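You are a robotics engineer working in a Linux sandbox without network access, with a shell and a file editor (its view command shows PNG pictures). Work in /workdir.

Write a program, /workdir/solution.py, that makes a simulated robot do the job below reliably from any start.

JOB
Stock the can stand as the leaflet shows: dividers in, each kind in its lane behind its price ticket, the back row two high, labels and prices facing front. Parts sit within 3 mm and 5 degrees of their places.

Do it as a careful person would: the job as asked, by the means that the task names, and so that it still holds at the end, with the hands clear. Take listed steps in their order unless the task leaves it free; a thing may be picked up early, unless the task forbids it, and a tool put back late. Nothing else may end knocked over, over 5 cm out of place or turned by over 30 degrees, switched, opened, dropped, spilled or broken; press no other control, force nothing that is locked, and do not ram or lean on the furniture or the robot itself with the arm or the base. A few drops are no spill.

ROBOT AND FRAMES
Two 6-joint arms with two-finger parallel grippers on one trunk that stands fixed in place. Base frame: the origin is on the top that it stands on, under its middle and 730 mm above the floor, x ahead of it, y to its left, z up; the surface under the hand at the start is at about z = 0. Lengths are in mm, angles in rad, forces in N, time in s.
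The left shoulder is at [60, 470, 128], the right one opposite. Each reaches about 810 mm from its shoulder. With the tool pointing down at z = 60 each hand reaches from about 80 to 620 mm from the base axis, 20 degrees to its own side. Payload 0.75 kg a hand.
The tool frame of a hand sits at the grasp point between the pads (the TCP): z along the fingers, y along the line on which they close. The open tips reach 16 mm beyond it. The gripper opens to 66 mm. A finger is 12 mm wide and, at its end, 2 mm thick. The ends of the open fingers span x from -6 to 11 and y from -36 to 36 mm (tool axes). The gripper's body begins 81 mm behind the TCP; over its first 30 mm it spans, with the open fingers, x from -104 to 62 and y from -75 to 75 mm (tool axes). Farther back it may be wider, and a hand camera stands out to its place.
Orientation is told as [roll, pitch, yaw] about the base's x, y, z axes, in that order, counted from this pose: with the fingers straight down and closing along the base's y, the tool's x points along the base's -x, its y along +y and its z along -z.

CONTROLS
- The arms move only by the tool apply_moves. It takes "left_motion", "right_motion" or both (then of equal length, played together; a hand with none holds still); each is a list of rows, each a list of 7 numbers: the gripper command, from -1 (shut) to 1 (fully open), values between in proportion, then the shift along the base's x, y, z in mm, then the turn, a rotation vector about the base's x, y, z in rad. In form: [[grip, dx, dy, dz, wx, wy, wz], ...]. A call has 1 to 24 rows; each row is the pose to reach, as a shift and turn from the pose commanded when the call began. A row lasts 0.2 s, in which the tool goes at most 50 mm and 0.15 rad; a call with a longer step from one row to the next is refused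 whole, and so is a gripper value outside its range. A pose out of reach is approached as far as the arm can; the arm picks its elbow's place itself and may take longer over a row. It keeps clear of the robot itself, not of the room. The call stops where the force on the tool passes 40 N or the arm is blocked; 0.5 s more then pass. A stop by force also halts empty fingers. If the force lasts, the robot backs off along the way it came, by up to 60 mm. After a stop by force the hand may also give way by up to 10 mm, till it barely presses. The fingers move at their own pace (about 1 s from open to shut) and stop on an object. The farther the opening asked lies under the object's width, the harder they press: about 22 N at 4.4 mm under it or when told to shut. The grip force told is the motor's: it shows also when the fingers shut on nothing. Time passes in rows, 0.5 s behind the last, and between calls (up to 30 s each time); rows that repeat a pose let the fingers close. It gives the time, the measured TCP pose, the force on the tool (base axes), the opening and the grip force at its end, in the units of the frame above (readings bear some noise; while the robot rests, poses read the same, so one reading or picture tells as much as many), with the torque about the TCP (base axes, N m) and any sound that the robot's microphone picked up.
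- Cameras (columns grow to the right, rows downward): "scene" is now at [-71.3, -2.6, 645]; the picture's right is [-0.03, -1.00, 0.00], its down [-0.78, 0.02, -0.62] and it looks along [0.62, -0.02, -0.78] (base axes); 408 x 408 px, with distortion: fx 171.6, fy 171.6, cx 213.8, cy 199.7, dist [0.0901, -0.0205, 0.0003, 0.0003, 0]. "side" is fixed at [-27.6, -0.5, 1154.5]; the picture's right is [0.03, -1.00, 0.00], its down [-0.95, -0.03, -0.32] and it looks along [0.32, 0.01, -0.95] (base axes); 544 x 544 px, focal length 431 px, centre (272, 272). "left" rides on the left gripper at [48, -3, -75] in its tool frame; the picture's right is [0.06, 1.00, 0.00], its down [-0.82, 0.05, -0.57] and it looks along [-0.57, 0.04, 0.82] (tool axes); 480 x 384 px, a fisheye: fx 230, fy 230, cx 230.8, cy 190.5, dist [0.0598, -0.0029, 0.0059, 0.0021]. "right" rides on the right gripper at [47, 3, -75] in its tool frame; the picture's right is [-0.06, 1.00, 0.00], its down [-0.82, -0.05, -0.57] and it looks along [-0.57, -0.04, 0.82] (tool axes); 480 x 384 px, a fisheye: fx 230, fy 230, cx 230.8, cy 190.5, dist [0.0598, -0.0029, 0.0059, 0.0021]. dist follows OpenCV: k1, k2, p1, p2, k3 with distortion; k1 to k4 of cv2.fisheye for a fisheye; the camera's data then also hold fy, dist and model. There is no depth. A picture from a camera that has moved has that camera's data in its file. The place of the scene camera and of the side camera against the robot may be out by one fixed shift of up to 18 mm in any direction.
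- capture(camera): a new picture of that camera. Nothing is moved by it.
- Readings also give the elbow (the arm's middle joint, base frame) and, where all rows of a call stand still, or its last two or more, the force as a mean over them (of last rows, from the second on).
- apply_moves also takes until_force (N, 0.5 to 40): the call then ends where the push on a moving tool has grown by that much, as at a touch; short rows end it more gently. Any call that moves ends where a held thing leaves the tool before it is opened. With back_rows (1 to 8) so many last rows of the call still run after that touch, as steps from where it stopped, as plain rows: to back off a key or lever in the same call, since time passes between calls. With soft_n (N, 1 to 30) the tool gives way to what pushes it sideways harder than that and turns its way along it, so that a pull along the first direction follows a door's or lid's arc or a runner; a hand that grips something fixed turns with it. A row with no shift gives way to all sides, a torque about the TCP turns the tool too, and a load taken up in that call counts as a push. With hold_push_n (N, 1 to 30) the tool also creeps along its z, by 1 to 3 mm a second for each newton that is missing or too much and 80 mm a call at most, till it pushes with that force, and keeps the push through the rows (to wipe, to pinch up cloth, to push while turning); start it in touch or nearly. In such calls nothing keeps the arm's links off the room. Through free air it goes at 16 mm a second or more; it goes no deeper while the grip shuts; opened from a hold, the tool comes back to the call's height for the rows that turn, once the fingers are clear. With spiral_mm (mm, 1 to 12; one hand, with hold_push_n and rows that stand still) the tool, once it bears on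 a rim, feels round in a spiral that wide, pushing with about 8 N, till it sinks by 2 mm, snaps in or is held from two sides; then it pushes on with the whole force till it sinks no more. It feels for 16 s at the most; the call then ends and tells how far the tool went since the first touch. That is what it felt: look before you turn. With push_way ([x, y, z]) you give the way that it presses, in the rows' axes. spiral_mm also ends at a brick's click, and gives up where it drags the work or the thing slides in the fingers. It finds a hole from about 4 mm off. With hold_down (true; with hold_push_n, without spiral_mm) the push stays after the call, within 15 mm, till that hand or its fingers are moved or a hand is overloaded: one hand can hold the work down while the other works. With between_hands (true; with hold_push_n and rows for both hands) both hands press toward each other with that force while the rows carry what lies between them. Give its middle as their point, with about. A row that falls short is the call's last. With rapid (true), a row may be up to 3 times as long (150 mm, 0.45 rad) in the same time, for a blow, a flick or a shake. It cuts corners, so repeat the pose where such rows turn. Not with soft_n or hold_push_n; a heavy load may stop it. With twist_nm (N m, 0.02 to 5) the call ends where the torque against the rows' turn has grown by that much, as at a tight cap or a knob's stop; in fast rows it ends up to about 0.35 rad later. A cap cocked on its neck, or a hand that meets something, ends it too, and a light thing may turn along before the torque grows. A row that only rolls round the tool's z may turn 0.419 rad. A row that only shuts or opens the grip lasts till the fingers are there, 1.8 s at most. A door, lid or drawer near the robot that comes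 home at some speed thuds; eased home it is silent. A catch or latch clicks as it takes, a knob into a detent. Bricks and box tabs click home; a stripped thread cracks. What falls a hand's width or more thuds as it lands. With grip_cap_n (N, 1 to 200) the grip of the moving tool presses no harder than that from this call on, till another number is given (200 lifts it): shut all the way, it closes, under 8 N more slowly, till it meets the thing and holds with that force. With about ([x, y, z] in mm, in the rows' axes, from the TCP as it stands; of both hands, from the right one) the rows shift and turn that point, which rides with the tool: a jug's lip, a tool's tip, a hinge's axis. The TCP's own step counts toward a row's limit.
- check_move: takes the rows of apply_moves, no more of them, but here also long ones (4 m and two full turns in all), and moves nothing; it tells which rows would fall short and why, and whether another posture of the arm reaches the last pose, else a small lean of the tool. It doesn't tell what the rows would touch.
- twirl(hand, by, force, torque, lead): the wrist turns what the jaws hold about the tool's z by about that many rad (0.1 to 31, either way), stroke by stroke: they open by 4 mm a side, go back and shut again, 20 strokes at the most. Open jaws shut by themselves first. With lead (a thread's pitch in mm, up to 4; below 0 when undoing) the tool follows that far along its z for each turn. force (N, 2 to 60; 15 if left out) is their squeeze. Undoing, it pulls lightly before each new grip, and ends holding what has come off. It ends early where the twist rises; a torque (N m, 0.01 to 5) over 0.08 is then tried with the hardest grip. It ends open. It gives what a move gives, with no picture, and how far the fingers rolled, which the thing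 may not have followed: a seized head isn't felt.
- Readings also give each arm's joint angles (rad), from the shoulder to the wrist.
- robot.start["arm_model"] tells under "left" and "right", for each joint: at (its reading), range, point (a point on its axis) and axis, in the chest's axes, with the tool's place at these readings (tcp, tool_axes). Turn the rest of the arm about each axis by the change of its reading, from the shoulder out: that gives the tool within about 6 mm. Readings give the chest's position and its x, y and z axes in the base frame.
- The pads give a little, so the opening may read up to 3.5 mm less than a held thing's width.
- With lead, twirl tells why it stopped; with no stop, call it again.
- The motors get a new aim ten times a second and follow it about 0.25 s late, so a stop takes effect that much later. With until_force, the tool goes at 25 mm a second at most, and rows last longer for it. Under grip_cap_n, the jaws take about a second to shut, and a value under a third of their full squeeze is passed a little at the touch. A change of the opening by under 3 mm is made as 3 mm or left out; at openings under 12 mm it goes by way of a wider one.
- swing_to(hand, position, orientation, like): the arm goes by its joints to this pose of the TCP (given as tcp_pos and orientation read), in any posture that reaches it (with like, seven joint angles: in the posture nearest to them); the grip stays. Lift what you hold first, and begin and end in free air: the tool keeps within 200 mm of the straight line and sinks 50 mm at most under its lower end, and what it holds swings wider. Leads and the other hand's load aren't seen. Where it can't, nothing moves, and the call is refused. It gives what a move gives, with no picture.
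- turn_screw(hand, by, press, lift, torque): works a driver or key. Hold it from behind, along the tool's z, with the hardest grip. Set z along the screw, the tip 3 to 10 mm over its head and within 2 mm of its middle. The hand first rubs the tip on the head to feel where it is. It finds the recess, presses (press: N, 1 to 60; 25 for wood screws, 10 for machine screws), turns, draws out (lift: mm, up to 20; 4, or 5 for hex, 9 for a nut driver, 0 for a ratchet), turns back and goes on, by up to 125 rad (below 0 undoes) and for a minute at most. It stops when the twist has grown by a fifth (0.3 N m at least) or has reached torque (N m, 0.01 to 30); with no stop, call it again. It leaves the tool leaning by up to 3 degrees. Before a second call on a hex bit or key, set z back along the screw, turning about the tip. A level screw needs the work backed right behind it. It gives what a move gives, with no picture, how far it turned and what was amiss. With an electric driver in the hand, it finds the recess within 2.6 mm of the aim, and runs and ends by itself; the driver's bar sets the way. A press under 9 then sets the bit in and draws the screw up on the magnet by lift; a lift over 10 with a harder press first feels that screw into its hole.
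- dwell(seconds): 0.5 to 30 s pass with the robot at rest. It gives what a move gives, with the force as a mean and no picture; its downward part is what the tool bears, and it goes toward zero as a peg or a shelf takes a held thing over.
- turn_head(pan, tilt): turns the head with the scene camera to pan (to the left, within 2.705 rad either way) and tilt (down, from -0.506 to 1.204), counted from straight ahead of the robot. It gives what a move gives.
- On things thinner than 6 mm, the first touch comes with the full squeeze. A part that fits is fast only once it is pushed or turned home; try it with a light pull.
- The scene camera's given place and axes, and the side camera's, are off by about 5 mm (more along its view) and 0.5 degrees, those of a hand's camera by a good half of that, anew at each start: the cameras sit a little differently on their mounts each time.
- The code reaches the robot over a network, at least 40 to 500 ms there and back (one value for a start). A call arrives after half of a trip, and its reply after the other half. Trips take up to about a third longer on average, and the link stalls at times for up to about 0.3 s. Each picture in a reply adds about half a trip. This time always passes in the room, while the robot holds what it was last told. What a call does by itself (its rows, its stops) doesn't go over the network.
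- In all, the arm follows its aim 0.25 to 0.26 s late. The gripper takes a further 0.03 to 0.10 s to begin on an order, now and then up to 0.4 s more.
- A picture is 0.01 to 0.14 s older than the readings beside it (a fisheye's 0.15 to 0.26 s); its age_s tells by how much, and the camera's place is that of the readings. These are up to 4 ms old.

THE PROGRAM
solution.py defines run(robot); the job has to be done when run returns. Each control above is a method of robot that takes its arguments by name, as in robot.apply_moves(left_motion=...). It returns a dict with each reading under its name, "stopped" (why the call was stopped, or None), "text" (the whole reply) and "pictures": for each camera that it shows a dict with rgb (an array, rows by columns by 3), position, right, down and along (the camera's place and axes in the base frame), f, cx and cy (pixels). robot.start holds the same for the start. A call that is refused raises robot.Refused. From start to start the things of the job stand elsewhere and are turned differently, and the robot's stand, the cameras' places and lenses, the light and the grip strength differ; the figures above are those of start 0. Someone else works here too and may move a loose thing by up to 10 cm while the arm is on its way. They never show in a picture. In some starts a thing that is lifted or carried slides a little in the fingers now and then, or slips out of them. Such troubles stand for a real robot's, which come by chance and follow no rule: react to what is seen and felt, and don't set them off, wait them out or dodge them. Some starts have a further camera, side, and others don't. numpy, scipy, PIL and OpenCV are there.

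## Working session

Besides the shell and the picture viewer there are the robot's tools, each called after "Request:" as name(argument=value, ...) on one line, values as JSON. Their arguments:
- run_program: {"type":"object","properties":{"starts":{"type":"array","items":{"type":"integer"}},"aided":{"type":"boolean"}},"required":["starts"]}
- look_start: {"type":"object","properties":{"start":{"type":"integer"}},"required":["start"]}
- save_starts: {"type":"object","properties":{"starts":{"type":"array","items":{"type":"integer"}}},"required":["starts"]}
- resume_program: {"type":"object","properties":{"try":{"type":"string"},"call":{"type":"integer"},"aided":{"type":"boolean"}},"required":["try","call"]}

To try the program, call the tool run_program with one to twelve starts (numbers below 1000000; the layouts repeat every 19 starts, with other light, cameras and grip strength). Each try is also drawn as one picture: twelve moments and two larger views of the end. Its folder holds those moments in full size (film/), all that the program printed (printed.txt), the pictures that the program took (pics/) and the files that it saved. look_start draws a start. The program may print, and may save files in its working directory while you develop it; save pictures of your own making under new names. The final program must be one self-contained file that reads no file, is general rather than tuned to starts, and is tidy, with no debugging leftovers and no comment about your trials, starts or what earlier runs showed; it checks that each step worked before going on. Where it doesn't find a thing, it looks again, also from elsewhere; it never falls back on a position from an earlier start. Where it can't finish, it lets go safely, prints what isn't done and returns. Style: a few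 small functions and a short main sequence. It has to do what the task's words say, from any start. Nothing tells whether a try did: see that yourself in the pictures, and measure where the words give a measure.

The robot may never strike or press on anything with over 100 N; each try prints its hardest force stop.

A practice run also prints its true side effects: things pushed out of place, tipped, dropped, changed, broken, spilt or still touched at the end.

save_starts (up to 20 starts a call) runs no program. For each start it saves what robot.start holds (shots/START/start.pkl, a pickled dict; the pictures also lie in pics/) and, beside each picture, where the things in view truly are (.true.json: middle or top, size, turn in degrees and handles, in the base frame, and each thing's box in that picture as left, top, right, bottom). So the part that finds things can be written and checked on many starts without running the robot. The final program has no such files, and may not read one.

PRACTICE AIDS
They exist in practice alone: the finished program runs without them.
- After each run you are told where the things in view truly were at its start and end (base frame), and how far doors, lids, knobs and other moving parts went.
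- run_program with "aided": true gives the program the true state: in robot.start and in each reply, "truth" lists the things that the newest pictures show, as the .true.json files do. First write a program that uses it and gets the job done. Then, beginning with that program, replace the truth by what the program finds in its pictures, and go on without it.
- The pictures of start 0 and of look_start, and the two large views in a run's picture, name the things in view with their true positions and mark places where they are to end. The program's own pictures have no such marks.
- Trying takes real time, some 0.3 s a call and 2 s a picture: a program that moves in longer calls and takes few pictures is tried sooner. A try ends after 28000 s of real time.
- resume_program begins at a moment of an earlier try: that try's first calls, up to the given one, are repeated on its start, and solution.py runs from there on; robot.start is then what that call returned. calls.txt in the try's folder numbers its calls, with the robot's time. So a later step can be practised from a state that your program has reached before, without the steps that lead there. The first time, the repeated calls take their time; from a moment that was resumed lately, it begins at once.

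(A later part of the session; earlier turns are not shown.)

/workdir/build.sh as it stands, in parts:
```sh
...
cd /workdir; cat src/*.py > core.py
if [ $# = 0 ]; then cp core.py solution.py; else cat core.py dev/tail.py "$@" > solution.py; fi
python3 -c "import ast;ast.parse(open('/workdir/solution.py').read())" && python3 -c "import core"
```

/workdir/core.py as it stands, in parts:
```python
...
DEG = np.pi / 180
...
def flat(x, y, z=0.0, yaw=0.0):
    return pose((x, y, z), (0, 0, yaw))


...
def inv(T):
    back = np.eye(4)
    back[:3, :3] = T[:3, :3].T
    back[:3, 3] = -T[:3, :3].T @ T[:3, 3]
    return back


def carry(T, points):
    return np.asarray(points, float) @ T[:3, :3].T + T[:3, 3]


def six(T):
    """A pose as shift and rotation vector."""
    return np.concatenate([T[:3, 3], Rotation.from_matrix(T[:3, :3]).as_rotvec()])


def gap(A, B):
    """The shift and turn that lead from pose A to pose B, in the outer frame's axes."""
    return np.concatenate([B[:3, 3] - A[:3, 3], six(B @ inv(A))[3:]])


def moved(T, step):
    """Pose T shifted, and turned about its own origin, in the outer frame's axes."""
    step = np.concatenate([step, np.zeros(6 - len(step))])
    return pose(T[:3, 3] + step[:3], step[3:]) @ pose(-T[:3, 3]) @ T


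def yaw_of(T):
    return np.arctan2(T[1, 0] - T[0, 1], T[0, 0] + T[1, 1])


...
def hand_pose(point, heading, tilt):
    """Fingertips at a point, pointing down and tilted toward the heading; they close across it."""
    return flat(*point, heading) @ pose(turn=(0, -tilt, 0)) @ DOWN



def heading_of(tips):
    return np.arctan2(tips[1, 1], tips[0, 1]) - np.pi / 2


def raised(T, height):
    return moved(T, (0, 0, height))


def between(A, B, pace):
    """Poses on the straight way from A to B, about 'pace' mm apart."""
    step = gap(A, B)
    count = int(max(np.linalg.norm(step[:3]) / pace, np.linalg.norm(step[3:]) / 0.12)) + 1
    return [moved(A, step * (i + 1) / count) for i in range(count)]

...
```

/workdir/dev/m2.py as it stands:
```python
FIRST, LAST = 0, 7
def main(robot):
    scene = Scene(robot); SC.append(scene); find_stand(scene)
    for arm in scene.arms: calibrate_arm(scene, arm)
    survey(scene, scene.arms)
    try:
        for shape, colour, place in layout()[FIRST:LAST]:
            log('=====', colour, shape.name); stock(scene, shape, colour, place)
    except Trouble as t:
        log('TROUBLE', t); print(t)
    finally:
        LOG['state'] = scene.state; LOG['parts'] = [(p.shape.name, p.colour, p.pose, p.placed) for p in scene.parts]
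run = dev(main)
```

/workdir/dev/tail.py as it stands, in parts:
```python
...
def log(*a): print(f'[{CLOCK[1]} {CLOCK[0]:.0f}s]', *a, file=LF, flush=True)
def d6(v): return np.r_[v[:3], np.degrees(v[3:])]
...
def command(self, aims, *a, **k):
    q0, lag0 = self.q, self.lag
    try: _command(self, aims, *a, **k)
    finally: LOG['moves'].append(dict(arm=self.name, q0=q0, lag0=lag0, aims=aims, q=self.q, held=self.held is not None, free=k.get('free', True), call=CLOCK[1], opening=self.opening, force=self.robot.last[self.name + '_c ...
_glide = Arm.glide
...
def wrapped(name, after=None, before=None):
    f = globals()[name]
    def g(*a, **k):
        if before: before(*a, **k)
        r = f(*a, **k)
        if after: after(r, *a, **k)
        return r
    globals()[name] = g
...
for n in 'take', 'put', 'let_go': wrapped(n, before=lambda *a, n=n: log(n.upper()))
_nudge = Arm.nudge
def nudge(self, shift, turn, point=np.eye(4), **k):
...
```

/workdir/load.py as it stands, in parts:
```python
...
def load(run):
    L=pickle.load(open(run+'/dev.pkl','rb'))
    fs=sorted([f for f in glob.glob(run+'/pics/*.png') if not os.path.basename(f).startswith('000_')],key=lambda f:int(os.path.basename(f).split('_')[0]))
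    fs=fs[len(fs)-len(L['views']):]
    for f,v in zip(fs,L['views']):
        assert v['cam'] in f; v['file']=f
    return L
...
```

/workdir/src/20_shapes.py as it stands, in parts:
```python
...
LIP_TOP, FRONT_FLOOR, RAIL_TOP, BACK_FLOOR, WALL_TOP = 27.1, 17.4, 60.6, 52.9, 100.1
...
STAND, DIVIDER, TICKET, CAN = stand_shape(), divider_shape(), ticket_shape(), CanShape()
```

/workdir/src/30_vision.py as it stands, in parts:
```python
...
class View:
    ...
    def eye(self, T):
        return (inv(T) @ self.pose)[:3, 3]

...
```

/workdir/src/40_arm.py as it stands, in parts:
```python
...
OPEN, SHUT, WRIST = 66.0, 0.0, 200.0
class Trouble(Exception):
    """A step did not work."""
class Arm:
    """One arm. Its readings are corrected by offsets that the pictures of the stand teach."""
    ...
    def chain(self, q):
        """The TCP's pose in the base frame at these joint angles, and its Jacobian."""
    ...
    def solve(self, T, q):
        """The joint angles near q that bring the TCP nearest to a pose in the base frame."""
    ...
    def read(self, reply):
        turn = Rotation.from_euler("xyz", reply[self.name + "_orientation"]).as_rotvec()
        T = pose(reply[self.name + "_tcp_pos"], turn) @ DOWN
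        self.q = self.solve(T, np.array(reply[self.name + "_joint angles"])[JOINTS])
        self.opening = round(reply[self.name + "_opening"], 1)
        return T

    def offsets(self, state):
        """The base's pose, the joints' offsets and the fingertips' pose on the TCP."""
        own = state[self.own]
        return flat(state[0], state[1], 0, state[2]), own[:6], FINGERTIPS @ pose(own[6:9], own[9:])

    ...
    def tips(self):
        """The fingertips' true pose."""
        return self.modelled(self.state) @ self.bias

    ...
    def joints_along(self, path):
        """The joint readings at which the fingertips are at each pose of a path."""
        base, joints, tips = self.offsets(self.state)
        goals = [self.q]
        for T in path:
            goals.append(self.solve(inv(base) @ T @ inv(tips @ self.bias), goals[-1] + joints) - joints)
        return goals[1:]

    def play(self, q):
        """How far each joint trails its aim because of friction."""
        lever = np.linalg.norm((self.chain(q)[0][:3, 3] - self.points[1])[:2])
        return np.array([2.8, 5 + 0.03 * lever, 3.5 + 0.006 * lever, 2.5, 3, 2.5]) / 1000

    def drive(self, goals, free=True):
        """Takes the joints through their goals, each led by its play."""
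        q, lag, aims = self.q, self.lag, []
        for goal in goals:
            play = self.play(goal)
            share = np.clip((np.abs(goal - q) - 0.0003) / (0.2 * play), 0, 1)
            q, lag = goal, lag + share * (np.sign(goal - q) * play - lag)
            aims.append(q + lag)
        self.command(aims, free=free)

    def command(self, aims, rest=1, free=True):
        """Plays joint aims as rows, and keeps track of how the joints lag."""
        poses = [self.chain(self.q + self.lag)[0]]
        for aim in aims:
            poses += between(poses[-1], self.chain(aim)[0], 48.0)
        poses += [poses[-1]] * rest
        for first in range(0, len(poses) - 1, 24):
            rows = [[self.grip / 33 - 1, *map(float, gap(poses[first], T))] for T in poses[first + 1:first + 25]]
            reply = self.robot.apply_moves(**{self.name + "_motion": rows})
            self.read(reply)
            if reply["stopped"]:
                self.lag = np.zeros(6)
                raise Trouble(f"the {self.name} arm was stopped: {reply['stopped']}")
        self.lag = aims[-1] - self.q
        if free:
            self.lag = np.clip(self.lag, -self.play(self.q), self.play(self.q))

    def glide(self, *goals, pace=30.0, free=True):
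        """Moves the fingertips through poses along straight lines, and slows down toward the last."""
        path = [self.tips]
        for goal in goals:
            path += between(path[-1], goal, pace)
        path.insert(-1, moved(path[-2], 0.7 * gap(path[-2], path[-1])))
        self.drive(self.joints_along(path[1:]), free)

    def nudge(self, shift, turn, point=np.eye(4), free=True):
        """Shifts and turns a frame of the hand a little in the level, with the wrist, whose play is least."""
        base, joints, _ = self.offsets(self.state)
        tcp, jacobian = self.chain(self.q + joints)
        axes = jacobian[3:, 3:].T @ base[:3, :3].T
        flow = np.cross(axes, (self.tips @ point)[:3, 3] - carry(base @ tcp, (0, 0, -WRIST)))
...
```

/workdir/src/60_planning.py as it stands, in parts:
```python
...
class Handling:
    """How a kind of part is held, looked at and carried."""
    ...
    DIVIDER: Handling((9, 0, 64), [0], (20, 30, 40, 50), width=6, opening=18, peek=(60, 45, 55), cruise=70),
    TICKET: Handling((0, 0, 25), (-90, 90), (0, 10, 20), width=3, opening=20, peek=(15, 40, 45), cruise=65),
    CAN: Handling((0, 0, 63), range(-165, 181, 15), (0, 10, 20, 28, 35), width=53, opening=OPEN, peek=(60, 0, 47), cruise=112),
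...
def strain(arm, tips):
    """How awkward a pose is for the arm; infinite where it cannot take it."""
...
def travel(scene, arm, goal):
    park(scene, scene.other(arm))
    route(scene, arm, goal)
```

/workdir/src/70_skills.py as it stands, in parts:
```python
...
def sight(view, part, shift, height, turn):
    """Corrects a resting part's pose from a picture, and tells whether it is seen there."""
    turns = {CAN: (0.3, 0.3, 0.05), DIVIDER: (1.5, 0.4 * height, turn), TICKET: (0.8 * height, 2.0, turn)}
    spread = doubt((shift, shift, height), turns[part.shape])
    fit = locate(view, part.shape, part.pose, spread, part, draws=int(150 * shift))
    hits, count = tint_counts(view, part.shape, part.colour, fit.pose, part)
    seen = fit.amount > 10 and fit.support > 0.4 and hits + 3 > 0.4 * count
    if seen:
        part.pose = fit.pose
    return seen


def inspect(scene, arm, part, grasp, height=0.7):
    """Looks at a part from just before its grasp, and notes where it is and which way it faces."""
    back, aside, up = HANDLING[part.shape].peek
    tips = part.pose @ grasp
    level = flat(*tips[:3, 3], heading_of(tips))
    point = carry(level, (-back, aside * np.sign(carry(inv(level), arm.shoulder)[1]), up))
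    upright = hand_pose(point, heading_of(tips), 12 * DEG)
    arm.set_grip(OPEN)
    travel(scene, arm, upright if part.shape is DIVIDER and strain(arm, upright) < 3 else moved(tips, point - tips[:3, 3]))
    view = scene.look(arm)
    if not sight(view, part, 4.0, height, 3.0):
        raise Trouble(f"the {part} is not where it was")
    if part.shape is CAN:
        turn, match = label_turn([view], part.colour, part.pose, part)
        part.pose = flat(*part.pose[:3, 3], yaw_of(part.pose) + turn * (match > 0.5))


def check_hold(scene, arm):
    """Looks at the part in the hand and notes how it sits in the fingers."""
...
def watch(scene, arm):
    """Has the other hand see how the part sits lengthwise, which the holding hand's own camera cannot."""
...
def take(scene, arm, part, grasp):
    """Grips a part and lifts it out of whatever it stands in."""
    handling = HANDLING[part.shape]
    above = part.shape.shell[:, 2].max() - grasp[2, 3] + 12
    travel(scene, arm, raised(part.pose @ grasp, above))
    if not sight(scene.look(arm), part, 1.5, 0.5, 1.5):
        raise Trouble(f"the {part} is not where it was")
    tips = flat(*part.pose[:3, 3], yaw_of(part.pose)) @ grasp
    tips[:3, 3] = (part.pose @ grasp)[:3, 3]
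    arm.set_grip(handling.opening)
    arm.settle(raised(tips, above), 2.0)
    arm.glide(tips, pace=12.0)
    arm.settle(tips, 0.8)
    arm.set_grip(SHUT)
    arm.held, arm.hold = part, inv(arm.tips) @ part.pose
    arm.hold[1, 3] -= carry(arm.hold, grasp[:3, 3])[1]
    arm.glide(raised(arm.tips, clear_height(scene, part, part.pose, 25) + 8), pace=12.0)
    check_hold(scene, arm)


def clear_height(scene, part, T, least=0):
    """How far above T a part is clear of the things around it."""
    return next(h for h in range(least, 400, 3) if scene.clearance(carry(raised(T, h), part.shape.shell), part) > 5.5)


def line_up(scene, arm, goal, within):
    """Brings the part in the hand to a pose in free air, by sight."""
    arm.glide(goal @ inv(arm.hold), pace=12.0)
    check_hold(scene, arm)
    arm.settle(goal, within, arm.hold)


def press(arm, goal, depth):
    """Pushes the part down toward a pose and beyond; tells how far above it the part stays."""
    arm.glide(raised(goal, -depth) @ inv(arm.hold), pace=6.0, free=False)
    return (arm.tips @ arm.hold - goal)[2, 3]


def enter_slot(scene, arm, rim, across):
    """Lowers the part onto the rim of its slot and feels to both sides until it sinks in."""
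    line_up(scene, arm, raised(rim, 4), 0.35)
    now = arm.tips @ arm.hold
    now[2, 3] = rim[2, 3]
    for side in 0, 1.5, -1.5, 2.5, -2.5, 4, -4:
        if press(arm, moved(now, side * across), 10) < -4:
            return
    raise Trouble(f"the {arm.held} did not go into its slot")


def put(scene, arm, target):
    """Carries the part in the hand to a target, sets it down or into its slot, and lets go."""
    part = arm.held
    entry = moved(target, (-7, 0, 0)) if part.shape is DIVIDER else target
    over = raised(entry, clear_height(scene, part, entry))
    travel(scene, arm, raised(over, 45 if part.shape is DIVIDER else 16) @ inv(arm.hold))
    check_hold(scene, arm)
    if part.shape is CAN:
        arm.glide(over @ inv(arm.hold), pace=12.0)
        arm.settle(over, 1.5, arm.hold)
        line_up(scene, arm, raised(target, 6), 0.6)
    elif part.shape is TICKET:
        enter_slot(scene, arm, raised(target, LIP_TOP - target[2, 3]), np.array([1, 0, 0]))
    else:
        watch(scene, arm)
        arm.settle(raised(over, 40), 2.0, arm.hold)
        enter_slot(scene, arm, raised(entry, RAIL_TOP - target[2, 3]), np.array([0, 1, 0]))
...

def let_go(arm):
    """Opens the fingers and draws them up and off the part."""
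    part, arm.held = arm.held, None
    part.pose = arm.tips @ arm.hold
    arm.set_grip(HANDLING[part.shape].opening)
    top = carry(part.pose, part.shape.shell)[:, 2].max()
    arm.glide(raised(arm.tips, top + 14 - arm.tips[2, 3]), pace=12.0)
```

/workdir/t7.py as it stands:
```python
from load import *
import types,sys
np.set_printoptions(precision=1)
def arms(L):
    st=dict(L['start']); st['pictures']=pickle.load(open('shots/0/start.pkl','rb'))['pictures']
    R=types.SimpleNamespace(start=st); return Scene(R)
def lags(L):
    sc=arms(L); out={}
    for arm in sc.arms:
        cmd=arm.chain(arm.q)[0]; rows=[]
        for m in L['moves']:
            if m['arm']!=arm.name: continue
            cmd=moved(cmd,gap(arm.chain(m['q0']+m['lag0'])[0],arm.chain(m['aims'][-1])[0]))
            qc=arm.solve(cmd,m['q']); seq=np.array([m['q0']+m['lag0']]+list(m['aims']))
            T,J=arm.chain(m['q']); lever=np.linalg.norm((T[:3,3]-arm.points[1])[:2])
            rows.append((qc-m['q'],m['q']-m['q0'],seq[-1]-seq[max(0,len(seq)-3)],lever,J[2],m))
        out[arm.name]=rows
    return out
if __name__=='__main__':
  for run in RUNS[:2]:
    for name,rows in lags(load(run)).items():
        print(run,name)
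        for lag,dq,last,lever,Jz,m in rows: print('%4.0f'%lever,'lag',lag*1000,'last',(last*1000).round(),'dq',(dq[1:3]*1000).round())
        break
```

```bash
cd /workdir && cat > t10.py <<'E'
from t7 import *
run=sys.argv[1]; name=sys.argv[2]
np.set_printoptions(precision=0,suppress=True,linewidth=200,formatter={'float':lambda x:'%5.1f'%x})
for lag,dq,last,lever,Jz,m in lags(load(run))[name][int(sys.argv[3]):int(sys.argv[4])]:
    print(m['call'],'%3.0f'%lever,'H' if m['held'] else ' ','F' if m['free'] else ' ','lag',lag*1000,'dq',np.clip(dq*1000,-99,99),'last',np.clip(last[1:3]*1000,-99,99))
E
python3 t10.py runs/010_start1 left 10 80
```

```text
32 222   F lag [ -3.7  12.6 -12.9   1.9   4.6  -4.1] dq [ 47.2  34.1 -99.0   7.6  99.0 -99.0] last [ 15.5 -58.0]
46 325   F lag [ -6.3  12.5   0.3   6.3  -6.4  -2.6] dq [ 99.0  99.0  99.0 -99.0 -99.0  99.0] last [ 74.4   6.1]
48 396   F lag [ -4.1   7.2 -15.6   5.5  -6.8  -3.8] dq [ 74.6  99.0 -47.5 -99.0 -99.0  99.0] last [ 63.8 -20.2]
50 398     lag [ -6.4   1.5 -10.2   9.0  -5.6 -10.7] dq [  1.4   7.1  -5.4  -2.7  -2.8   5.7] last [  0.0   0.0]
51 397   F lag [ -9.2 -27.4  -1.2  15.4  -4.0  -9.1] dq [  1.0 -10.5   2.4  -0.1   0.6   2.6] last [-39.9  11.7]
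52 395   F lag [-10.6   6.0   2.4  10.9 -14.9  -7.8] dq [ -1.7  52.3  66.2 -48.3 -99.0  90.3] last [ 14.9  15.5]
53 396     lag [ -8.3   6.2   0.9   9.2  -8.4  -6.0] dq [ -2.3  -0.3   1.6   1.6  -6.5  -1.6] last [  0.0   0.0]
54 395 H F lag [ -8.3 -28.8 -14.9  12.1  -5.0 -13.7] dq [ -0.1 -51.9 -51.5  55.5  87.6 -76.6] last [-17.2 -19.6]
56 544 H F lag [ -1.6  -5.5  -4.9   6.7   2.4  -3.1] dq [ 99.0  99.0 -99.0  99.0  99.0 -99.0] last [-17.5  88.3]
60 541 H F lag [ -2.3 -40.8  -2.0   9.4  -2.3  -2.1] dq [  1.1   1.8  26.5  -4.6 -12.0  -2.2] last [-33.9  29.5]
61 538 H F lag [ -4.7 -38.9 -10.6  16.0   3.7  -4.3] dq [  2.2 -15.7  11.1  -1.6  -0.7   4.7] last [-14.5   3.4]
62 537 H F lag [ -7.5   3.2  -7.1   7.0  -1.5  -1.1] dq [ -2.0  10.8  99.0 -13.0 -99.0  61.2] last [  6.2  24.2]
64 539 H F lag [ -5.6  -0.9  -6.4   2.1  -6.1   2.3] dq [ -2.3   4.6  -0.1  -2.8 -11.2   1.4] last [  0.0   0.0]
65 540 H F lag [ -5.6  -3.0  -8.1   5.3  -0.0  -2.9] dq [  0.1   2.1   1.6  -3.3  -8.5   6.4] last [  0.0   0.0]
66 538 H F lag [ -3.0  -8.4 -16.5   7.5   3.5  -9.7] dq [  3.9   0.7  -4.8  -3.3  16.6  -1.5] last [ -5.2 -12.6]
67 539 H F lag [ -4.5  -7.9 -18.3  10.8  -0.6 -14.2] dq [  1.5  -0.5   1.8  -9.6  -6.8   3.8] last [  0.0   0.0]
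68 539 H F lag [ -3.9  -9.4  -9.8  10.4  -5.0 -12.5] dq [ -0.6   1.5  -8.5   4.6   9.7  -2.8] last [  0.0   0.0]
69 539 H F lag [ -4.2  -9.5  -8.9   9.7  -4.6 -10.7] dq [  0.2   0.1  -0.9   4.1  -0.5  -7.8] last [  0.0   0.0]
70 539 H F lag [ -3.8  -9.3  -8.7   5.0   2.5  -5.7] dq [ -0.3  -0.3  -0.3  -0.8  -0.1  -0.2] last [  0.0   0.0]
71 540 H   lag [ -4.1  -2.7  -2.6   8.9  -2.4  -3.1] dq [  0.3  12.8  30.2 -12.0 -36.0  17.8] last [  4.4   9.4]
72 539 H   lag [ -6.2  -2.1   0.9   8.7  -4.8  -4.5] dq [ -3.5   3.6  22.1   1.6 -26.3  19.6] last [  2.5  11.4]
73 544 H   lag [-10.6   2.3 -18.9  12.2  -4.4 -15.7] dq [-11.9  16.1 -12.8   0.8  -7.0 -10.2] last [  8.7  -9.0]
74 543 H   lag [ -8.3   8.3  -3.4   3.5   2.5  -6.1] dq [ -1.8  20.8  66.7 -22.8 -88.6  52.2] last [  5.8   8.8]
76 543     lag [ -9.6   8.1  -3.9  10.1   2.6  -8.4] dq [  1.3   0.3   0.6  -6.6  -0.1   2.3] last [  0.0   0.0]
77 543   F lag [ -7.5 -40.0 -16.8  11.9  -0.1  -8.6] dq [ -2.2 -37.8 -74.3  29.6  99.0 -66.2] last [ -8.5 -20.2]
78 544     lag [ -6.7 -37.3 -15.2  11.3   0.9  -7.5] dq [ -0.8  -2.7  -1.6   0.6  -1.0  -1.1] last [  0.0   0.0]
80 478   F lag [ -9.8 -35.7  -1.7  11.7   4.8  -9.8] dq [-52.7 -99.0  82.1  99.0  99.0 -99.0] last [-40.0  29.7]
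82 226   F lag [ -0.2 -17.4  -7.6  -0.0   4.1  -1.6] dq [-99.0 -99.0  99.0  99.0  99.0 -99.0] last [-47.1 -12.0]
100 458   F lag [  5.6   9.0 -24.5  -8.5   5.3   3.3] dq [ 99.0  99.0 -99.0  99.0 -99.0 -99.0] last [ 74.3 -46.6]
121 227   F lag [ -1.4 -14.8  -7.8  -1.4   4.2   6.9] dq [-99.0 -99.0  99.0 -99.0  99.0  99.0] last [-34.0  -8.0]
125 346   F lag [ -2.1   8.7  -9.1   5.7  -8.1  -3.9] dq [ 99.0  99.0  99.0 -99.0 -99.0  99.0] last [ 73.9 -17.6]
127 418   F lag [ -4.6   4.6 -14.6   8.2 -10.8  -8.5] dq [ 67.7  99.0 -60.4 -99.0 -99.0  99.0] last [ 63.0 -23.5]
129 420     lag [ -5.9   3.1 -10.2   8.9  -5.4  -8.9] dq [  2.2   2.9  -3.0  -1.7  -7.5   1.7] last [  0.0   0.0]
130 419   F lag [ -8.8 -30.9   3.4  12.3  -8.2 -13.4] dq [ -5.2  -5.8   0.4   8.6   3.0   0.4] last [-40.3  14.5]
131 417   F lag [ -8.6 -28.8   0.6  12.3  -3.6 -16.6] dq [ -0.2  -2.2   2.7  -7.1   7.5  -1.2] last [  0.0   0.0]
132 415   F lag [-10.1   4.7  -1.1  13.1 -11.1  -9.5] dq [ -2.6  51.1  74.0 -45.7 -99.0  78.4] last [ 14.8  15.3]
133 417   F lag [ -7.2   3.3  -1.2   6.4 -10.7  -6.1] dq [ -2.9   1.4   0.2  -2.0 -10.0  11.7] last [  0.0   0.0]
134 416   F lag [ -8.0   3.0  -3.0  14.0 -13.8 -17.4] dq [  0.8   0.4   1.8   2.8  -0.6   4.2] last [  0.0   0.0]
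135 417   F lag [ -7.9   2.1  -3.5   8.0 -13.8 -19.2] dq [ -0.1   0.9   0.4  -0.1  -4.5  -0.4] last [  0.0   0.0]
136 417     lag [ -6.5   1.5  -3.7   7.8  -7.9 -12.0] dq [ -1.4   0.7   0.2   0.3  -5.9  -7.1] last [  0.0   0.0]
137 416 H F lag [ -6.1 -32.1 -15.2  17.3  -2.6 -14.8] dq [ -0.5 -49.3 -45.3  43.9  83.0 -80.5] last [-16.5 -18.8]
139 600 H F lag [ -2.5 -45.8  -9.1   7.7  -0.2  -4.1] dq [ 99.0  99.0 -99.0  99.0  99.0 -99.0] last [-95.4  99.0]
143 597 H F lag [ -3.1 -40.4 -21.6   6.8  13.3 -11.9] dq [ -0.3  -6.5  16.0  -2.3   0.4  -1.8] last [  0.0   0.0]
144 595 H F lag [ -7.4 -46.2  -7.2   9.3  -1.2   3.7] dq [ -3.5 -34.5  49.6   7.6 -28.9   7.3] last [-40.3  63.7]
145 596 H F lag [ -7.1 -45.7  -7.7   8.0  -3.2   3.5] dq [ -0.3  -0.6   0.8  -2.0  -5.5   9.6] last [  0.0   0.0]
146 595 H F lag [ -5.5 -49.6  -1.7   7.2  -4.3   4.1] dq [ -0.5 -26.3  99.0 -13.2 -99.0  73.9] last [ -1.0  37.5]
148 596 H F lag [ -5.1 -48.9  -2.4  11.6  -4.9  -7.1] dq [ -1.1  -0.1   2.8   2.5  -9.8   3.3] last [  0.0   0.0]
149 596 H F lag [ -5.2 -41.4 -16.4  14.2  10.3 -13.9] dq [ -0.0  -7.5  13.9  -0.2 -12.0  -0.8] last [  0.0   0.0]
150 594 H F lag [ -5.4 -41.2 -15.2   8.9   3.2 -11.5] dq [  0.3  -0.3  -1.3   6.3  10.5  -3.4] last [  0.0   0.0]
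151 595 H F lag [ -5.7 -40.1 -15.1   8.3  -0.8  -7.9] dq [  0.3  -1.1  -0.0  -5.2  -2.1   0.9] last [  0.0   0.0]
152 595 H F lag [ -5.7 -40.0 -13.1   6.0  -4.2  -5.7] dq [ -0.0   0.0  -2.0   1.0  -0.1  -1.1] last [  0.0   0.0]
153 596 H F lag [ -5.8 -39.9 -10.8   7.9  -1.9  -5.8] dq [  0.0  -0.2  -2.3  -3.9  -3.8   1.5] last [  0.0   0.0]
154 596 H F lag [ -5.3 -38.2 -14.9  12.2   8.4 -10.4] dq [ -0.4  -1.7   4.0   0.8  -1.9  -1.3] last [  0.0   0.0]
155 594 H   lag [ -5.2 -32.3  -1.6   8.3  -3.2  -7.1] dq [ -0.1   0.4  57.2  -8.1 -44.4  26.9] last [  5.2  15.5]
156 593 H   lag [ -4.8  -6.0   0.8   5.8  -4.9  -8.4] dq [  2.3   0.5  19.8  -1.9 -15.6  14.8] last [  6.7   3.1]
157 598 H   lag [-10.0  -3.6 -15.8  10.3  -3.9 -14.6] dq [-14.4  18.3 -24.0   5.4  -2.4 -15.8] last [ 11.1 -13.6]
158 598 H   lag [-10.2   7.9  -2.0   4.4   6.5  -3.1] dq [  1.8  -1.6  92.6 -17.8 -99.0  46.1] last [  5.3   7.8]
160 598     lag [-10.3   7.1  -2.3   4.6   7.9  -4.5] dq [  0.1   0.8   0.3  -0.1  -1.4   1.4] last [  0.0   0.0]
161 597   F lag [ -7.7 -47.1 -11.0  12.3  -0.6  -8.8] dq [ -2.7 -30.3 -99.0  23.5  99.0 -66.5] last [ -3.3 -31.2]
162 598     lag [ -6.7 -46.0  -8.1  10.4  -0.9  -7.5] dq [ -1.0  -1.1  -2.9   1.9   0.3  -1.3] last [  0.0   0.0]
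164 531   F lag [ -8.7 -47.3   4.7  16.0  -1.2 -10.3] dq [-31.2 -99.0  99.0  99.0  99.0 -92.3] last [-37.8  40.4]
166 369   F lag [-10.8 -24.8   1.9   9.9 -10.1  -9.8] dq [-99.0 -99.0  99.0  -5.5 -99.0  25.2] last [-64.5  88.7]
168 439   F lag [ -7.9   4.4 -18.7   6.5  -3.1  -4.9] dq [-17.8  99.0 -99.0 -99.0 -99.0  45.2] last [ 73.4 -56.9]
170 441     lag [ -7.2   3.3 -17.2  10.3   3.7  -5.9] dq [ -0.4   1.8  -0.4  -3.0  -9.1  -0.1] last [  0.0   0.0]
171 442   F lag [ -3.9   6.7 -17.6  13.8   2.1  -5.2] dq [  2.1  11.2  -8.5   0.3  10.9   0.7] last [ 15.1  -9.4]
172 441   F lag [ -4.6   5.1   0.2   9.5  -6.0 -12.0] dq [  2.9  48.6  66.5 -21.3 -99.0  52.5] last [ 13.8  15.7]
173 441     lag [ -6.9   4.7  -1.7  15.6  -4.7 -14.5] dq [  2.2   0.5   1.8  -6.1  -1.3   2.4] last [  0.0   0.0]
174 441 H F lag [ -7.5 -35.7 -13.4  11.7  -2.4 -11.8] dq [  0.6 -34.4 -60.8  23.8  97.2 -40.5] last [-12.9 -20.8]
176 545 H F lag [ -4.3 -27.0   0.2  10.3  -2.8  -2.9] dq [ 99.0  99.0 -99.0  44.7  99.0 -99.0] last [-54.7  99.0]
180 542 H F lag [ -7.6 -30.8  -5.4   9.2   2.4  -5.8] dq [ -4.8  -1.7  50.2   8.9 -30.9   8.3] last [ -1.4  21.3]
```

```bash
cd /workdir && cat > t11.py <<'E'
from t7 import *
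np.set_printoptions(precision=1,suppress=True,linewidth=200)
runs=['runs/009_start1','runs/009_start14','runs/010_start1','runs/010_start14']
Ls=[load(r) for r in runs]
def ev(keep,scale=np.ones(6),small=True):
  R=[];C=[]
  for L in Ls:
    sc=arms(L)
    for arm in sc.arms:
        lag=np.zeros(6); lastfree=True
        for m in L['moves']:
            if m['arm']!=arm.name: continue
            seq=np.array([m['q0']+m['lag0']]+list(m['aims'])); q=m['q0'].copy()
            for d in np.diff(seq,axis=0):
                b=arm.play(q)*scale; lag=lag+d; c=np.clip(lag,-b,b); q+=lag-c; lag=c
            e=m['q']-q
            size=np.abs(m['q']-m['q0']).max()
            if m['free'] and lastfree and (size<0.06)==small: R.append(e*1000); C.append((arm.chain(q)[1]@e)[:3])
            lag=np.clip(lag-e*(1-keep),-b,b) if m['free'] else lag-e
            lastfree=m['free'] or len(seq)==2 and not np.diff(seq,axis=0).any()
  R=np.array(R);C=np.array(C); return len(R),np.sqrt((R**2).mean(0)),np.sqrt((C**2).mean(0)),np.abs(C).max(0)
for small in True,False:
  for keep in 0,.5,1: print(small,keep,*ev(keep,small=small))
for s in .6,.8,1.2,1.4: print(s,*ev(1,np.ones(6)*s),'|',*ev(1,np.ones(6)*s,False)[1:3])
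E
OMP_NUM_THREADS=1 python3 t11.py
```

```text
True 0 96 [3.3 5.3 4.9 4.4 4.8 4.2] [1.8 1.7 2.9] [ 5.4  5.4 12.1]
True 0.5 96 [3.3 3.9 4.5 4.2 4.5 4.1] [1.8 1.5 2.2] [5.7 5.4 7. ]
True 1 96 [3.3 3.5 4.8 4.3 4.6 4.5] [1.8 1.5 2.2] [5.9 5.3 5.9]
False 0 183 [ 7.2 10.1 12.6 10.5 10.4  8.5] [1.5 1.6 4.8] [ 5.4  5.5 14.5]
False 0.5 183 [ 7.1  8.2 11.9 10.6 10.2  8.2] [1.3 1.5 4.2] [ 5.1  4.9 13.7]
False 1 183 [ 7.4  8.6 11.8 11.8  9.4  8.3] [1.5 1.5 4.3] [ 4.6  4.1 14.6]
0.6 96 [3.3 6.3 4.8 4.3 4.8 4.4] [1.8 1.6 3.1] [ 5.5  4.4 13.8] | [ 7.2 10.3 12.4 11.   9.5  8.2] [1.5 1.9 4.5]
0.8 96 [3.3 4.5 4.6 4.3 4.6 4.4] [1.8 1.5 2.4] [5.6 4.9 9.4] | [ 7.3  8.2 12.  11.4  9.4  8.2] [1.4 1.6 4. ]
1.2 96 [3.3 3.4 5.  4.4 4.5 4.5] [1.8 1.5 2.3] [5.9 5.8 6.7] | [ 7.6 11.3 11.9 12.2  9.5  8.5] [1.6 1.5 5.6]
1.4 96 [3.4 3.9 5.2 4.5 4.5 4.5] [1.8 1.6 2.5] [5.9 6.2 7.5] | [ 7.9 15.1 12.1 12.6  9.7  8.7] [1.8 1.7 7.1]
```

```bash
cd /workdir && python3 - <<'E'
import re
p='src/40_arm.py'; s=open(p).read()
a=s.index('    def drive(self'); 
s=s[:a]+'''    def drive(self, goals, free=True):
        """Takes the joints through their goals, each led by its play; not 'free' where the hand may be held up."""
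        q, lag, aims = self.q, self.lag, []
        for goal in goals:
            play = self.play(goal)
            share = np.clip((np.abs(goal - q) - 0.0003) / (0.2 * play), 0, 1)
            q, lag = goal, lag + share * (np.sign(goal - q) * play - lag)
            aims.append(q + lag)
        self.command(aims)
        if free:
            self.lag = lag

    def command(self, aims, rest=1):
        """Plays joint aims as rows, and notes how far the joints stay behind the last."""
        poses = [self.chain(self.q + self.lag)[0]]
        for aim in aims:
            poses += between(poses[-1], self.chain(aim)[0], 48.0)
        poses += [poses[-1]] * rest
        for first in range(0, len(poses) - 1, 24):
            rows = [[self.grip / 33 - 1, *map(float, gap(poses[first], T))] for T in poses[first + 1:first + 25]]
            reply = self.robot.apply_moves(**{self.name + "_motion": rows})
            self.read(reply)
            if reply["stopped"]:
                self.lag = np.zeros(6)
                raise Trouble(f"the {self.name} arm was stopped: {reply['stopped']}")
        self.lag = aims[-1] - self.q

    def glide(self, *goals, pace=30.0, free=True):
        """Moves the fingertips through poses along straight lines, and slows down toward the last."""
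        path = [self.tips]
        for goal in goals:
            path += between(path[-1], goal, pace)
        path.insert(-1, moved(path[-2], 0.7 * gap(path[-2], path[-1])))
        self.drive(self.joints_along(path[1:]), free)

    def dip(self, depth, free=True):
        """Lowers the hand a little with the shoulder alone, so that it does not slide on what it meets."""
        self.drive([self.q + (0, -depth / self.chain(self.q)[1][2, 1], 0, 0, 0, 0)], free)

    def wrist_step(self, shift, turn, point):
        """The step of the wrist, whose play is least, that shifts and turns a frame of the hand in the level."""
        base, joints, _ = self.offsets(self.state)
        tcp, jacobian = self.chain(self.q + joints)
        axes = jacobian[3:, 3:].T @ base[:3, :3].T
        flow = np.cross(axes, (self.tips @ point)[:3, 3] - carry(base @ tcp, (0, 0, -WRIST)))
        return np.append(np.zeros(3), np.linalg.solve(np.vstack([flow[:, :2].T, axes[:, 2]]), [*shift, turn]))

    def nudge(self, shift, turn, point):
        self.drive([self.q + self.wrist_step(shift, turn, point)])

    def wiggle(self, shift):
        """Sways the part in the hand slowly to both sides and back."""
        step = self.wrist_step(shift, 0, self.hold)
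        self.drive([self.q + share * step for share in np.interp(range(1, 17), (0, 4, 12, 16), (0, 1, -1, 0))], free=False)

    def settle(self, goal, within, point=np.eye(4), level=3.0):
        """Corrects until the frame 'point' of the hand is that near (mm) to the goal, from above and in height."""
        blocked = 0
        for _ in range(12):
            miss = gap(self.tips @ point, goal)
            if np.hypot(*miss[:2]) > 3.5 or abs(miss[2]) > 9 or np.hypot(*miss[3:5]) > 1.5 * DEG:
                self.glide(goal @ inv(point), pace=12.0)
            elif abs(miss[2]) > level:
                self.dip(-miss[2])
            elif np.hypot(*miss[:2]) > within or abs(miss[5]) > 0.8 * within * DEG:
                self.nudge(miss[:2], miss[5], point)
            else:
                return
            blocked += np.linalg.norm(miss[:3]) * (np.linalg.norm(gap(self.tips @ point, goal)[:3]) > 0.8 * np.linalg.norm(miss[:3]))
            if blocked > 18:
                raise Trouble(f"the {self.name} hand does not get to where it is sent")

    def set_grip(self, opening):
        if opening != self.grip:
            self.grip, lag = opening, self.lag
            self.command([self.q + lag], rest=2 + int(abs(opening - self.opening) / 13))
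            self.lag = lag
'''
open(p,'w').write(s)

p='src/70_skills.py'; s=open(p).read()
s=s.replace('''    arm.glide(tips, pace=12.0)
    arm.settle(tips, 0.8)
''','''    arm.glide(raised(tips, 3), pace=12.0)
    arm.settle(tips, 0.8, level=2.0)
''')
s=s.replace("TICKET: (0.8 * height, 2.0, turn)}","TICKET: (1.5 * height, 1.0, turn)}")
a=s.index('def line_up'); b=s.index('def let_go')
s=s[:a]+'''def line_up(scene, arm, goal, within):
    """Brings the part in the hand to just above a pose, by sight."""
    arm.glide(raised(goal, 8) @ inv(arm.hold), pace=12.0)
    check_hold(scene, arm)
    arm.settle(raised(goal, 3), within, arm.hold, 1.5)


def height_over(arm, T):
    return (arm.tips @ arm.hold - T)[2, 3]


def press(arm, goal, depth=0.0):
    """Moves the part to a pose and that far below it, or as far as it goes."""
    arm.glide(raised(goal, -depth) @ inv(arm.hold), pace=6.0, free=False)


def enter_slot(scene, arm, rim, across):
    """Lowers the part lightly onto the mouth of its slot and feels to both sides; tells whether it sank in."""
    line_up(scene, arm, rim, 0.35)
    arm.dip(height_over(arm, rim) + 4, free=False)
    if height_over(arm, rim) > -2:
        arm.dip(height_over(arm, rim) + 4, free=False)
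    if height_over(arm, rim) > -2:
        arm.wiggle(across)
    return height_over(arm, rim) < -1.5


def seat_ticket(scene, arm, target):
    if enter_slot(scene, arm, raised(target, LIP_TOP - target[2, 3]), (1.6, 0)):
        arm.dip(2, free=False)
        arm.wiggle((0, 2.0))
        press(arm, target, 2)
        arm.dip(height_over(arm, target) + 2, free=False)
        check_hold(scene, arm)


def seat_divider(scene, arm, target):
    """Enters the gap in the middle rail clear of the back wall, slides to that wall, and goes down along it."""
    watch(scene, arm)
    if enter_slot(scene, arm, moved(target, (-7, 0, RAIL_TOP - target[2, 3])), (0, 1.8)):
        press(arm, moved(target, (-6, 0, 38)))
        press(arm, moved(target, (2, 0, 33)))
        press(arm, moved(target, (1, 0, 0)), 3)
        arm.dip(height_over(arm, target) + 3, free=False)
        watch(scene, arm)


def seat_can(scene, arm, target):
    over = raised(target, clear_height(scene, arm.held, target))
    arm.glide(over @ inv(arm.hold), pace=12.0)
    arm.settle(over, 1.5, arm.hold)
    line_up(scene, arm, target, 0.6)
    arm.dip(height_over(arm, target) + 2, free=False)


def put(scene, arm, target):
    """Carries the part in the hand to a target, sets it down or into its slot, and lets go."""
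    part = arm.held
    over = moved(target, (-7, 0, 100)) if part.shape is DIVIDER else raised(target, clear_height(scene, part, target) + 16)
    travel(scene, arm, over @ inv(arm.hold))
    for _ in range(5):
        check_hold(scene, arm)
        {CAN: seat_can, TICKET: seat_ticket, DIVIDER: seat_divider}[part.shape](scene, arm, target)
        miss = gap(arm.tips @ arm.hold, target)
        if miss[2] > -2.5 and np.hypot(*miss[3:5]) < 4 * DEG:
            return let_go(arm)
        arm.glide(raised(arm.tips, 15), over @ inv(arm.hold), pace=12.0)
    raise Trouble(f"the {part} does not go into its place")


'''+s[b:]
s=s.replace('''    point = carry(level, (-back, aside * np.sign(carry(inv(level), arm.shoulder)[1]), up))
    upright = hand_pose(point, heading_of(tips), 12 * DEG)
    arm.set_grip(OPEN)
    travel(scene, arm, upright if part.shape is DIVIDER and strain(arm, upright) < 3 else moved(tips, point - tips[:3, 3]))
''','''    point = carry(level, (-back, aside * np.sign(carry(inv(level), arm.shoulder)[1]), up))
    upright = hand_pose(point, heading_of(tips), 12 * DEG)
    if part.shape is TICKET:
        heading = yaw_of(part.pose) + np.sign(carry(inv(part.pose), arm.shoulder)[1]) * -40 * DEG
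        upright = hand_pose(carry(flat(*tips[:3, 3], heading), (-35, 0, 55)), heading, 15 * DEG)
    arm.set_grip(OPEN)
    travel(scene, arm, upright if part.shape is not CAN and strain(arm, upright) < 5 else moved(tips, point - tips[:3, 3]))
''')
open(p,'w').write(s)
p='src/60_planning.py'; s=open(p).read()
s=s.replace("Handling((0, 0, 25), (-90, 90)","Handling((0, 0, 20), (-90, 90)")
open(p,'w').write(s)
p='src/80_job.py'; s=open(p).read()
s=s.replace("y, 10))","y, 8))").replace("y, 15))","y, 14))")
open(p,'w').write(s)

p='dev/tail.py'; s=open(p).read()
s=re.sub(r"wrapped\('press'.*\n","",s)
a=s.index('_nudge = Arm.nudge')
s=s[:a]+'''def spy_move(name):
    f = getattr(Arm, name)
    def g(self, *a, **k):
        P = self.hold if self.held else np.eye(4); b = self.tips @ P; f(self, *a, **k)
        log('  ' + name, np.round(a[0], 1), 'did', d6(gap(b, self.tips @ P)), 'at', d6(six(self.tips @ P))[:6 if self.held else 3], 'Fz', self.robot.last[self.name + '_contact_force'][2])
    setattr(Arm, name, g)
for n in 'nudge', 'dip', 'wiggle': spy_move(n)
wrapped('enter_slot', after=lambda r, sc, arm, *a: log('ENTER', arm.held, r))
'''
s=s.replace("free=k.get('free', True), ","")
open(p,'w').write(s)
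p='dev/m2.py'; s=open(p).read()
s=s.replace("0, 7","0, 19")
open(p,'w').write(s)
E
./build.sh dev/m2.py
```

```text
(no output)
```

Request:
run_program(starts=[1,14,0,7], aided=true)

```text
start 1: the program ran to its end; ended at 213 s after 108 calls; force stops 0; side effects: none; picture: runs/011_start1/film.png
truly, at the start (base frame, mm): divider middle [371.0, 228.0, 52.0], turned -79.0 degrees; divider middle [377.0, 201.0, 52.0], turned -79.0 degrees; divider middle [382.0, 173.0, 52.0], turned -79.0 degrees; blue price ticket middle [284.0, -231.0, 27.0], turned -102.0 degrees; yellow price ticket middle [206.0, -214.0, 27.0], turned -102.0 degrees; red price ticket middle [323.0, -239.0, 27.0], turned -102.0 degrees; green price ticket middle [245.0, -223.0, 27.0], turned -102.0 degrees; herring can middle [249.0, 425.0, 48.0], turned -63.0 degrees; pineapple can middle [241.0, -489.0, 48.0], turned -50.0 degrees; tomato paste can middle [322.0, 333.0, 48.0], turned -95.0 degrees; baked beans can middle [323.0, -480.0, 48.0], turned -107.0 degrees; herring can middle [405.0, 324.0, 48.0], turned -145.0 degrees; pineapple can middle [396.0, -388.0, 48.0], turned -96.0 degrees; tomato paste can middle [331.0, 416.0, 48.0], turned -106.0 degrees; baked beans can middle [406.0, -470.0, 48.0], turned -133.0 degrees; herring can middle [414.0, 406.0, 48.0], turned -146.0 degrees
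truly, at the end (base frame, mm): divider middle [388.0, -30.0, 53.0], turned -90.0 degrees; divider middle [376.0, 201.0, 52.0], turned -79.0 degrees; divider middle [382.0, 174.0, 52.0], turned -79.0 degrees; blue price ticket middle [284.0, -231.0, 27.0], turned -102.0 degrees; yellow price ticket middle [206.0, -214.0, 27.0], turned -102.0 degrees; red price ticket middle [323.0, -239.0, 27.0], turned -102.0 degrees; green price ticket middle [245.0, -223.0, 27.0], turned -102.0 degrees; herring can middle [249.0, 425.0, 48.0], turned -63.0 degrees; pineapple can middle [241.0, -489.0, 48.0], turned -50.0 degrees; tomato paste can middle [322.0, 333.0, 48.0], turned -95.0 degrees; baked beans can middle [323.0, -480.0, 48.0], turned -107.0 degrees; herring can middle [405.0, 324.0, 48.0], turned -145.0 degrees; pineapple can middle [396.0, -388.0, 48.0], turned -96.0 degrees; tomato paste can middle [331.0, 416.0, 48.0], turned -106.0 degrees; baked beans can middle [406.0, -470.0, 48.0], turned -133.0 degrees; herring can middle [414.0, 406.0, 48.0], turned -146.0 degrees
the right hand does not get to where it is sent

start 14: the program crashed; ended at 505 s after 334 calls; force stops 0; side effects: none; picture: runs/011_start14/film.png
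truly, at the start (base frame, mm): divider middle [351.0, 214.0, 52.0], turned -86.0 degrees; divider middle [354.0, 186.0, 52.0], turned -86.0 degrees; divider middle [356.0, 158.0, 52.0], turned -86.0 degrees; blue price ticket middle [393.0, -260.0, 27.0], turned -108.0 degrees; yellow price ticket middle [317.0, -236.0, 27.0], turned -108.0 degrees; red price ticket middle [432.0, -273.0, 27.0], turned -108.0 degrees; green price ticket middle [355.0, -248.0, 27.0], turned -108.0 degrees; herring can middle [247.0, 422.0, 48.0], turned -60.0 degrees; pineapple can middle [273.0, -455.0, 48.0], turned -56.0 degrees; tomato paste can middle [325.0, 335.0, 48.0], turned -92.0 degrees; baked beans can middle [356.0, -454.0, 48.0], turned -113.0 degrees; herring can middle [408.0, 330.0, 48.0], turned -142.0 degrees; pineapple can middle [438.0, -371.0, 48.0], turned -103.0 degrees; tomato paste can middle [330.0, 418.0, 48.0], turned -103.0 degrees; baked beans can middle [439.0, -454.0, 48.0], turned -140.0 degrees; herring can middle [413.0, 413.0, 48.0], turned -143.0 degrees
truly, at the end (base frame, mm): divider middle [388.0, -98.0, 53.0], turned -90.0 degrees; divider middle [388.0, 38.0, 53.0], turned -90.0 degrees; divider middle [388.0, -30.0, 53.0], turned -90.0 degrees; blue price ticket middle [306.0, 72.0, 34.0], turned -90.0 degrees; yellow price ticket middle [306.0, 4.0, 34.0], turned -90.0 degrees; red price ticket middle [306.0, -65.0, 34.0], turned -90.0 degrees; green price ticket middle [357.0, -249.0, 27.0], turned -109.0 degrees; herring can middle [247.0, 422.0, 48.0], turned -60.0 degrees; pineapple can middle [273.0, -455.0, 48.0], turned -56.0 degrees; tomato paste can middle [325.0, 335.0, 48.0], turned -92.0 degrees; baked beans can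 middle [356.0, -454.0, 48.0], turned -113.0 degrees; herring can middle [408.0, 330.0, 48.0], turned -142.0 degrees; pineapple can middle [438.0, -371.0, 48.0], turned -103.0 degrees; tomato paste can middle [330.0, 418.0, 48.0], turned -103.0 degrees; baked beans can middle [439.0, -454.0, 48.0], turned -140.0 degrees; herring can middle [413.0, 413.0, 48.0], turned -143.0 degrees
Traceback (most recent call last):
  File "solution.py", line 1281, in run
    try: main(Spy(robot))
         ~~~~^^^^^^^^^^^^
  File "solution.py", line 1324, in main
    log('=====', colour, shape.name); stock(scene, shape, colour, place)
                                      ~~~~~^^^^^^^^^^^^^^^^^^^^^^^^^^^^^
  File "solution.py", line 1223, in stock
    part, arm, grasp, target = plan(scene, [chosen] if chosen else parts, place)
                               ~~~~^^^^^^^^^^^^^^^^^^^^^^^^^^^^^^^^^^^^^^^^^^^^^
  File "solution.py", line 1293, in g
    r = f(*a, **k)
  File "solution.py", line 957, in plan
    own = np.array([cost for _, cost in HANDLING[parts[0].shape].grasps])
                                                 ~~~~~^^^
IndexError: list index out of range

start 0: the program ran to its end; ended at 197 s after 109 calls; force stops 0; side effects: none; picture: runs/011_start0/film.png
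truly, at the start (base frame, mm): divider middle [401.0, 224.0, 52.0], turned -102.0 degrees; divider middle [396.0, 197.0, 52.0], turned -102.0 degrees; divider middle [390.0, 169.0, 52.0], turned -102.0 degrees; blue price ticket middle [357.0, -237.0, 27.0], turned -107.0 degrees; yellow price ticket middle [280.0, -214.0, 27.0], turned -107.0 degrees; red price ticket middle [395.0, -248.0, 27.0], turned -107.0 degrees; green price ticket middle [318.0, -225.0, 27.0], turned -107.0 degrees; herring can middle [222.0, 390.0, 48.0], turned -57.0 degrees; pineapple can middle [353.0, -453.0, 48.0], turned -62.0 degrees; tomato paste can middle [304.0, 306.0, 48.0], turned -89.0 degrees; baked beans can middle [435.0, -462.0, 48.0], turned -120.0 degrees; herring can middle [387.0, 305.0, 48.0], turned -140.0 degrees; pineapple can middle [527.0, -389.0, 48.0], turned -109.0 degrees; tomato paste can middle [305.0, 389.0, 48.0], turned -101.0 degrees; baked beans can middle [518.0, -471.0, 48.0], turned -146.0 degrees; herring can middle [388.0, 388.0, 48.0], turned -140.0 degrees
truly, at the end (base frame, mm): divider middle [401.0, 225.0, 52.0], turned -102.0 degrees; divider middle [396.0, 197.0, 52.0], turned -102.0 degrees; divider middle [388.0, 38.0, 53.0], turned -90.0 degrees; blue price ticket middle [357.0, -237.0, 27.0], turned -107.0 degrees; yellow price ticket middle [280.0, -214.0, 27.0], turned -107.0 degrees; red price ticket middle [395.0, -248.0, 27.0], turned -107.0 degrees; green price ticket middle [318.0, -225.0, 27.0], turned -107.0 degrees; herring can middle [222.0, 390.0, 48.0], turned -57.0 degrees; pineapple can middle [353.0, -453.0, 48.0], turned -62.0 degrees; tomato paste can middle [304.0, 306.0, 48.0], turned -89.0 degrees; baked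 beans can middle [435.0, -462.0, 48.0], turned -120.0 degrees; herring can middle [387.0, 305.0, 48.0], turned -140.0 degrees; pineapple can middle [527.0, -389.0, 48.0], turned -109.0 degrees; tomato paste can middle [305.0, 389.0, 48.0], turned -101.0 degrees; baked beans can middle [518.0, -471.0, 48.0], turned -146.0 degrees; herring can middle [388.0, 388.0, 48.0], turned -140.0 degrees
the right hand does not get to where it is sent

start 7: the program ran to its end; ended at 344 s after 230 calls; force stops 0; side effects: cs divider is still touched; picture: runs/011_start7/film.png
truly, at the start (base frame, mm): divider middle [383.0, 159.0, 52.0], turned -85.0 degrees; divider middle [385.0, 131.0, 52.0], turned -85.0 degrees; divider middle [388.0, 103.0, 52.0], turned -85.0 degrees; blue price ticket middle [302.0, -333.0, 27.0], turned -91.0 degrees; yellow price ticket middle [222.0, -332.0, 27.0], turned -91.0 degrees; red price ticket middle [342.0, -334.0, 27.0], turned -91.0 degrees; green price ticket middle [262.0, -333.0, 27.0], turned -91.0 degrees; herring can middle [269.0, 358.0, 48.0], turned -51.0 degrees; pineapple can middle [255.0, -505.0, 48.0], turned -56.0 degrees; tomato paste can middle [359.0, 282.0, 48.0], turned -83.0 degrees; baked beans can middle [338.0, -505.0, 48.0], turned -113.0 degrees; herring can middle [442.0, 290.0, 48.0], turned -134.0 degrees; pineapple can middle [420.0, -421.0, 48.0], turned -102.0 degrees; tomato paste can middle [352.0, 365.0, 48.0], turned -95.0 degrees; baked beans can middle [421.0, -504.0, 48.0], turned -140.0 degrees; herring can middle [434.0, 373.0, 48.0], turned -134.0 degrees
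truly, at the end (base frame, mm): divider middle [388.0, -148.0, 53.0], turned -90.0 degrees; divider middle [381.0, -19.0, 109.0], turned -91.0 degrees; divider middle [388.0, 102.0, 52.0], turned -85.0 degrees; blue price ticket middle [302.0, -333.0, 27.0], turned -91.0 degrees; yellow price ticket middle [222.0, -332.0, 27.0], turned -91.0 degrees; red price ticket middle [342.0, -334.0, 27.0], turned -91.0 degrees; green price ticket middle [262.0, -333.0, 27.0], turned -91.0 degrees; herring can middle [269.0, 358.0, 48.0], turned -51.0 degrees; pineapple can middle [255.0, -505.0, 48.0], turned -56.0 degrees; tomato paste can middle [359.0, 282.0, 48.0], turned -83.0 degrees; baked beans can middle [338.0, -505.0, 48.0], turned -113.0 degrees; herring can middle [442.0, 290.0, 48.0], turned -134.0 degrees; pineapple can middle [420.0, -421.0, 48.0], turned -102.0 degrees; tomato paste can middle [352.0, 365.0, 48.0], turned -95.0 degrees; baked beans can middle [421.0, -504.0, 48.0], turned -140.0 degrees; herring can middle [434.0, 373.0, 48.0], turned -134.0 degrees
the left hand does not get to where it is sent
```

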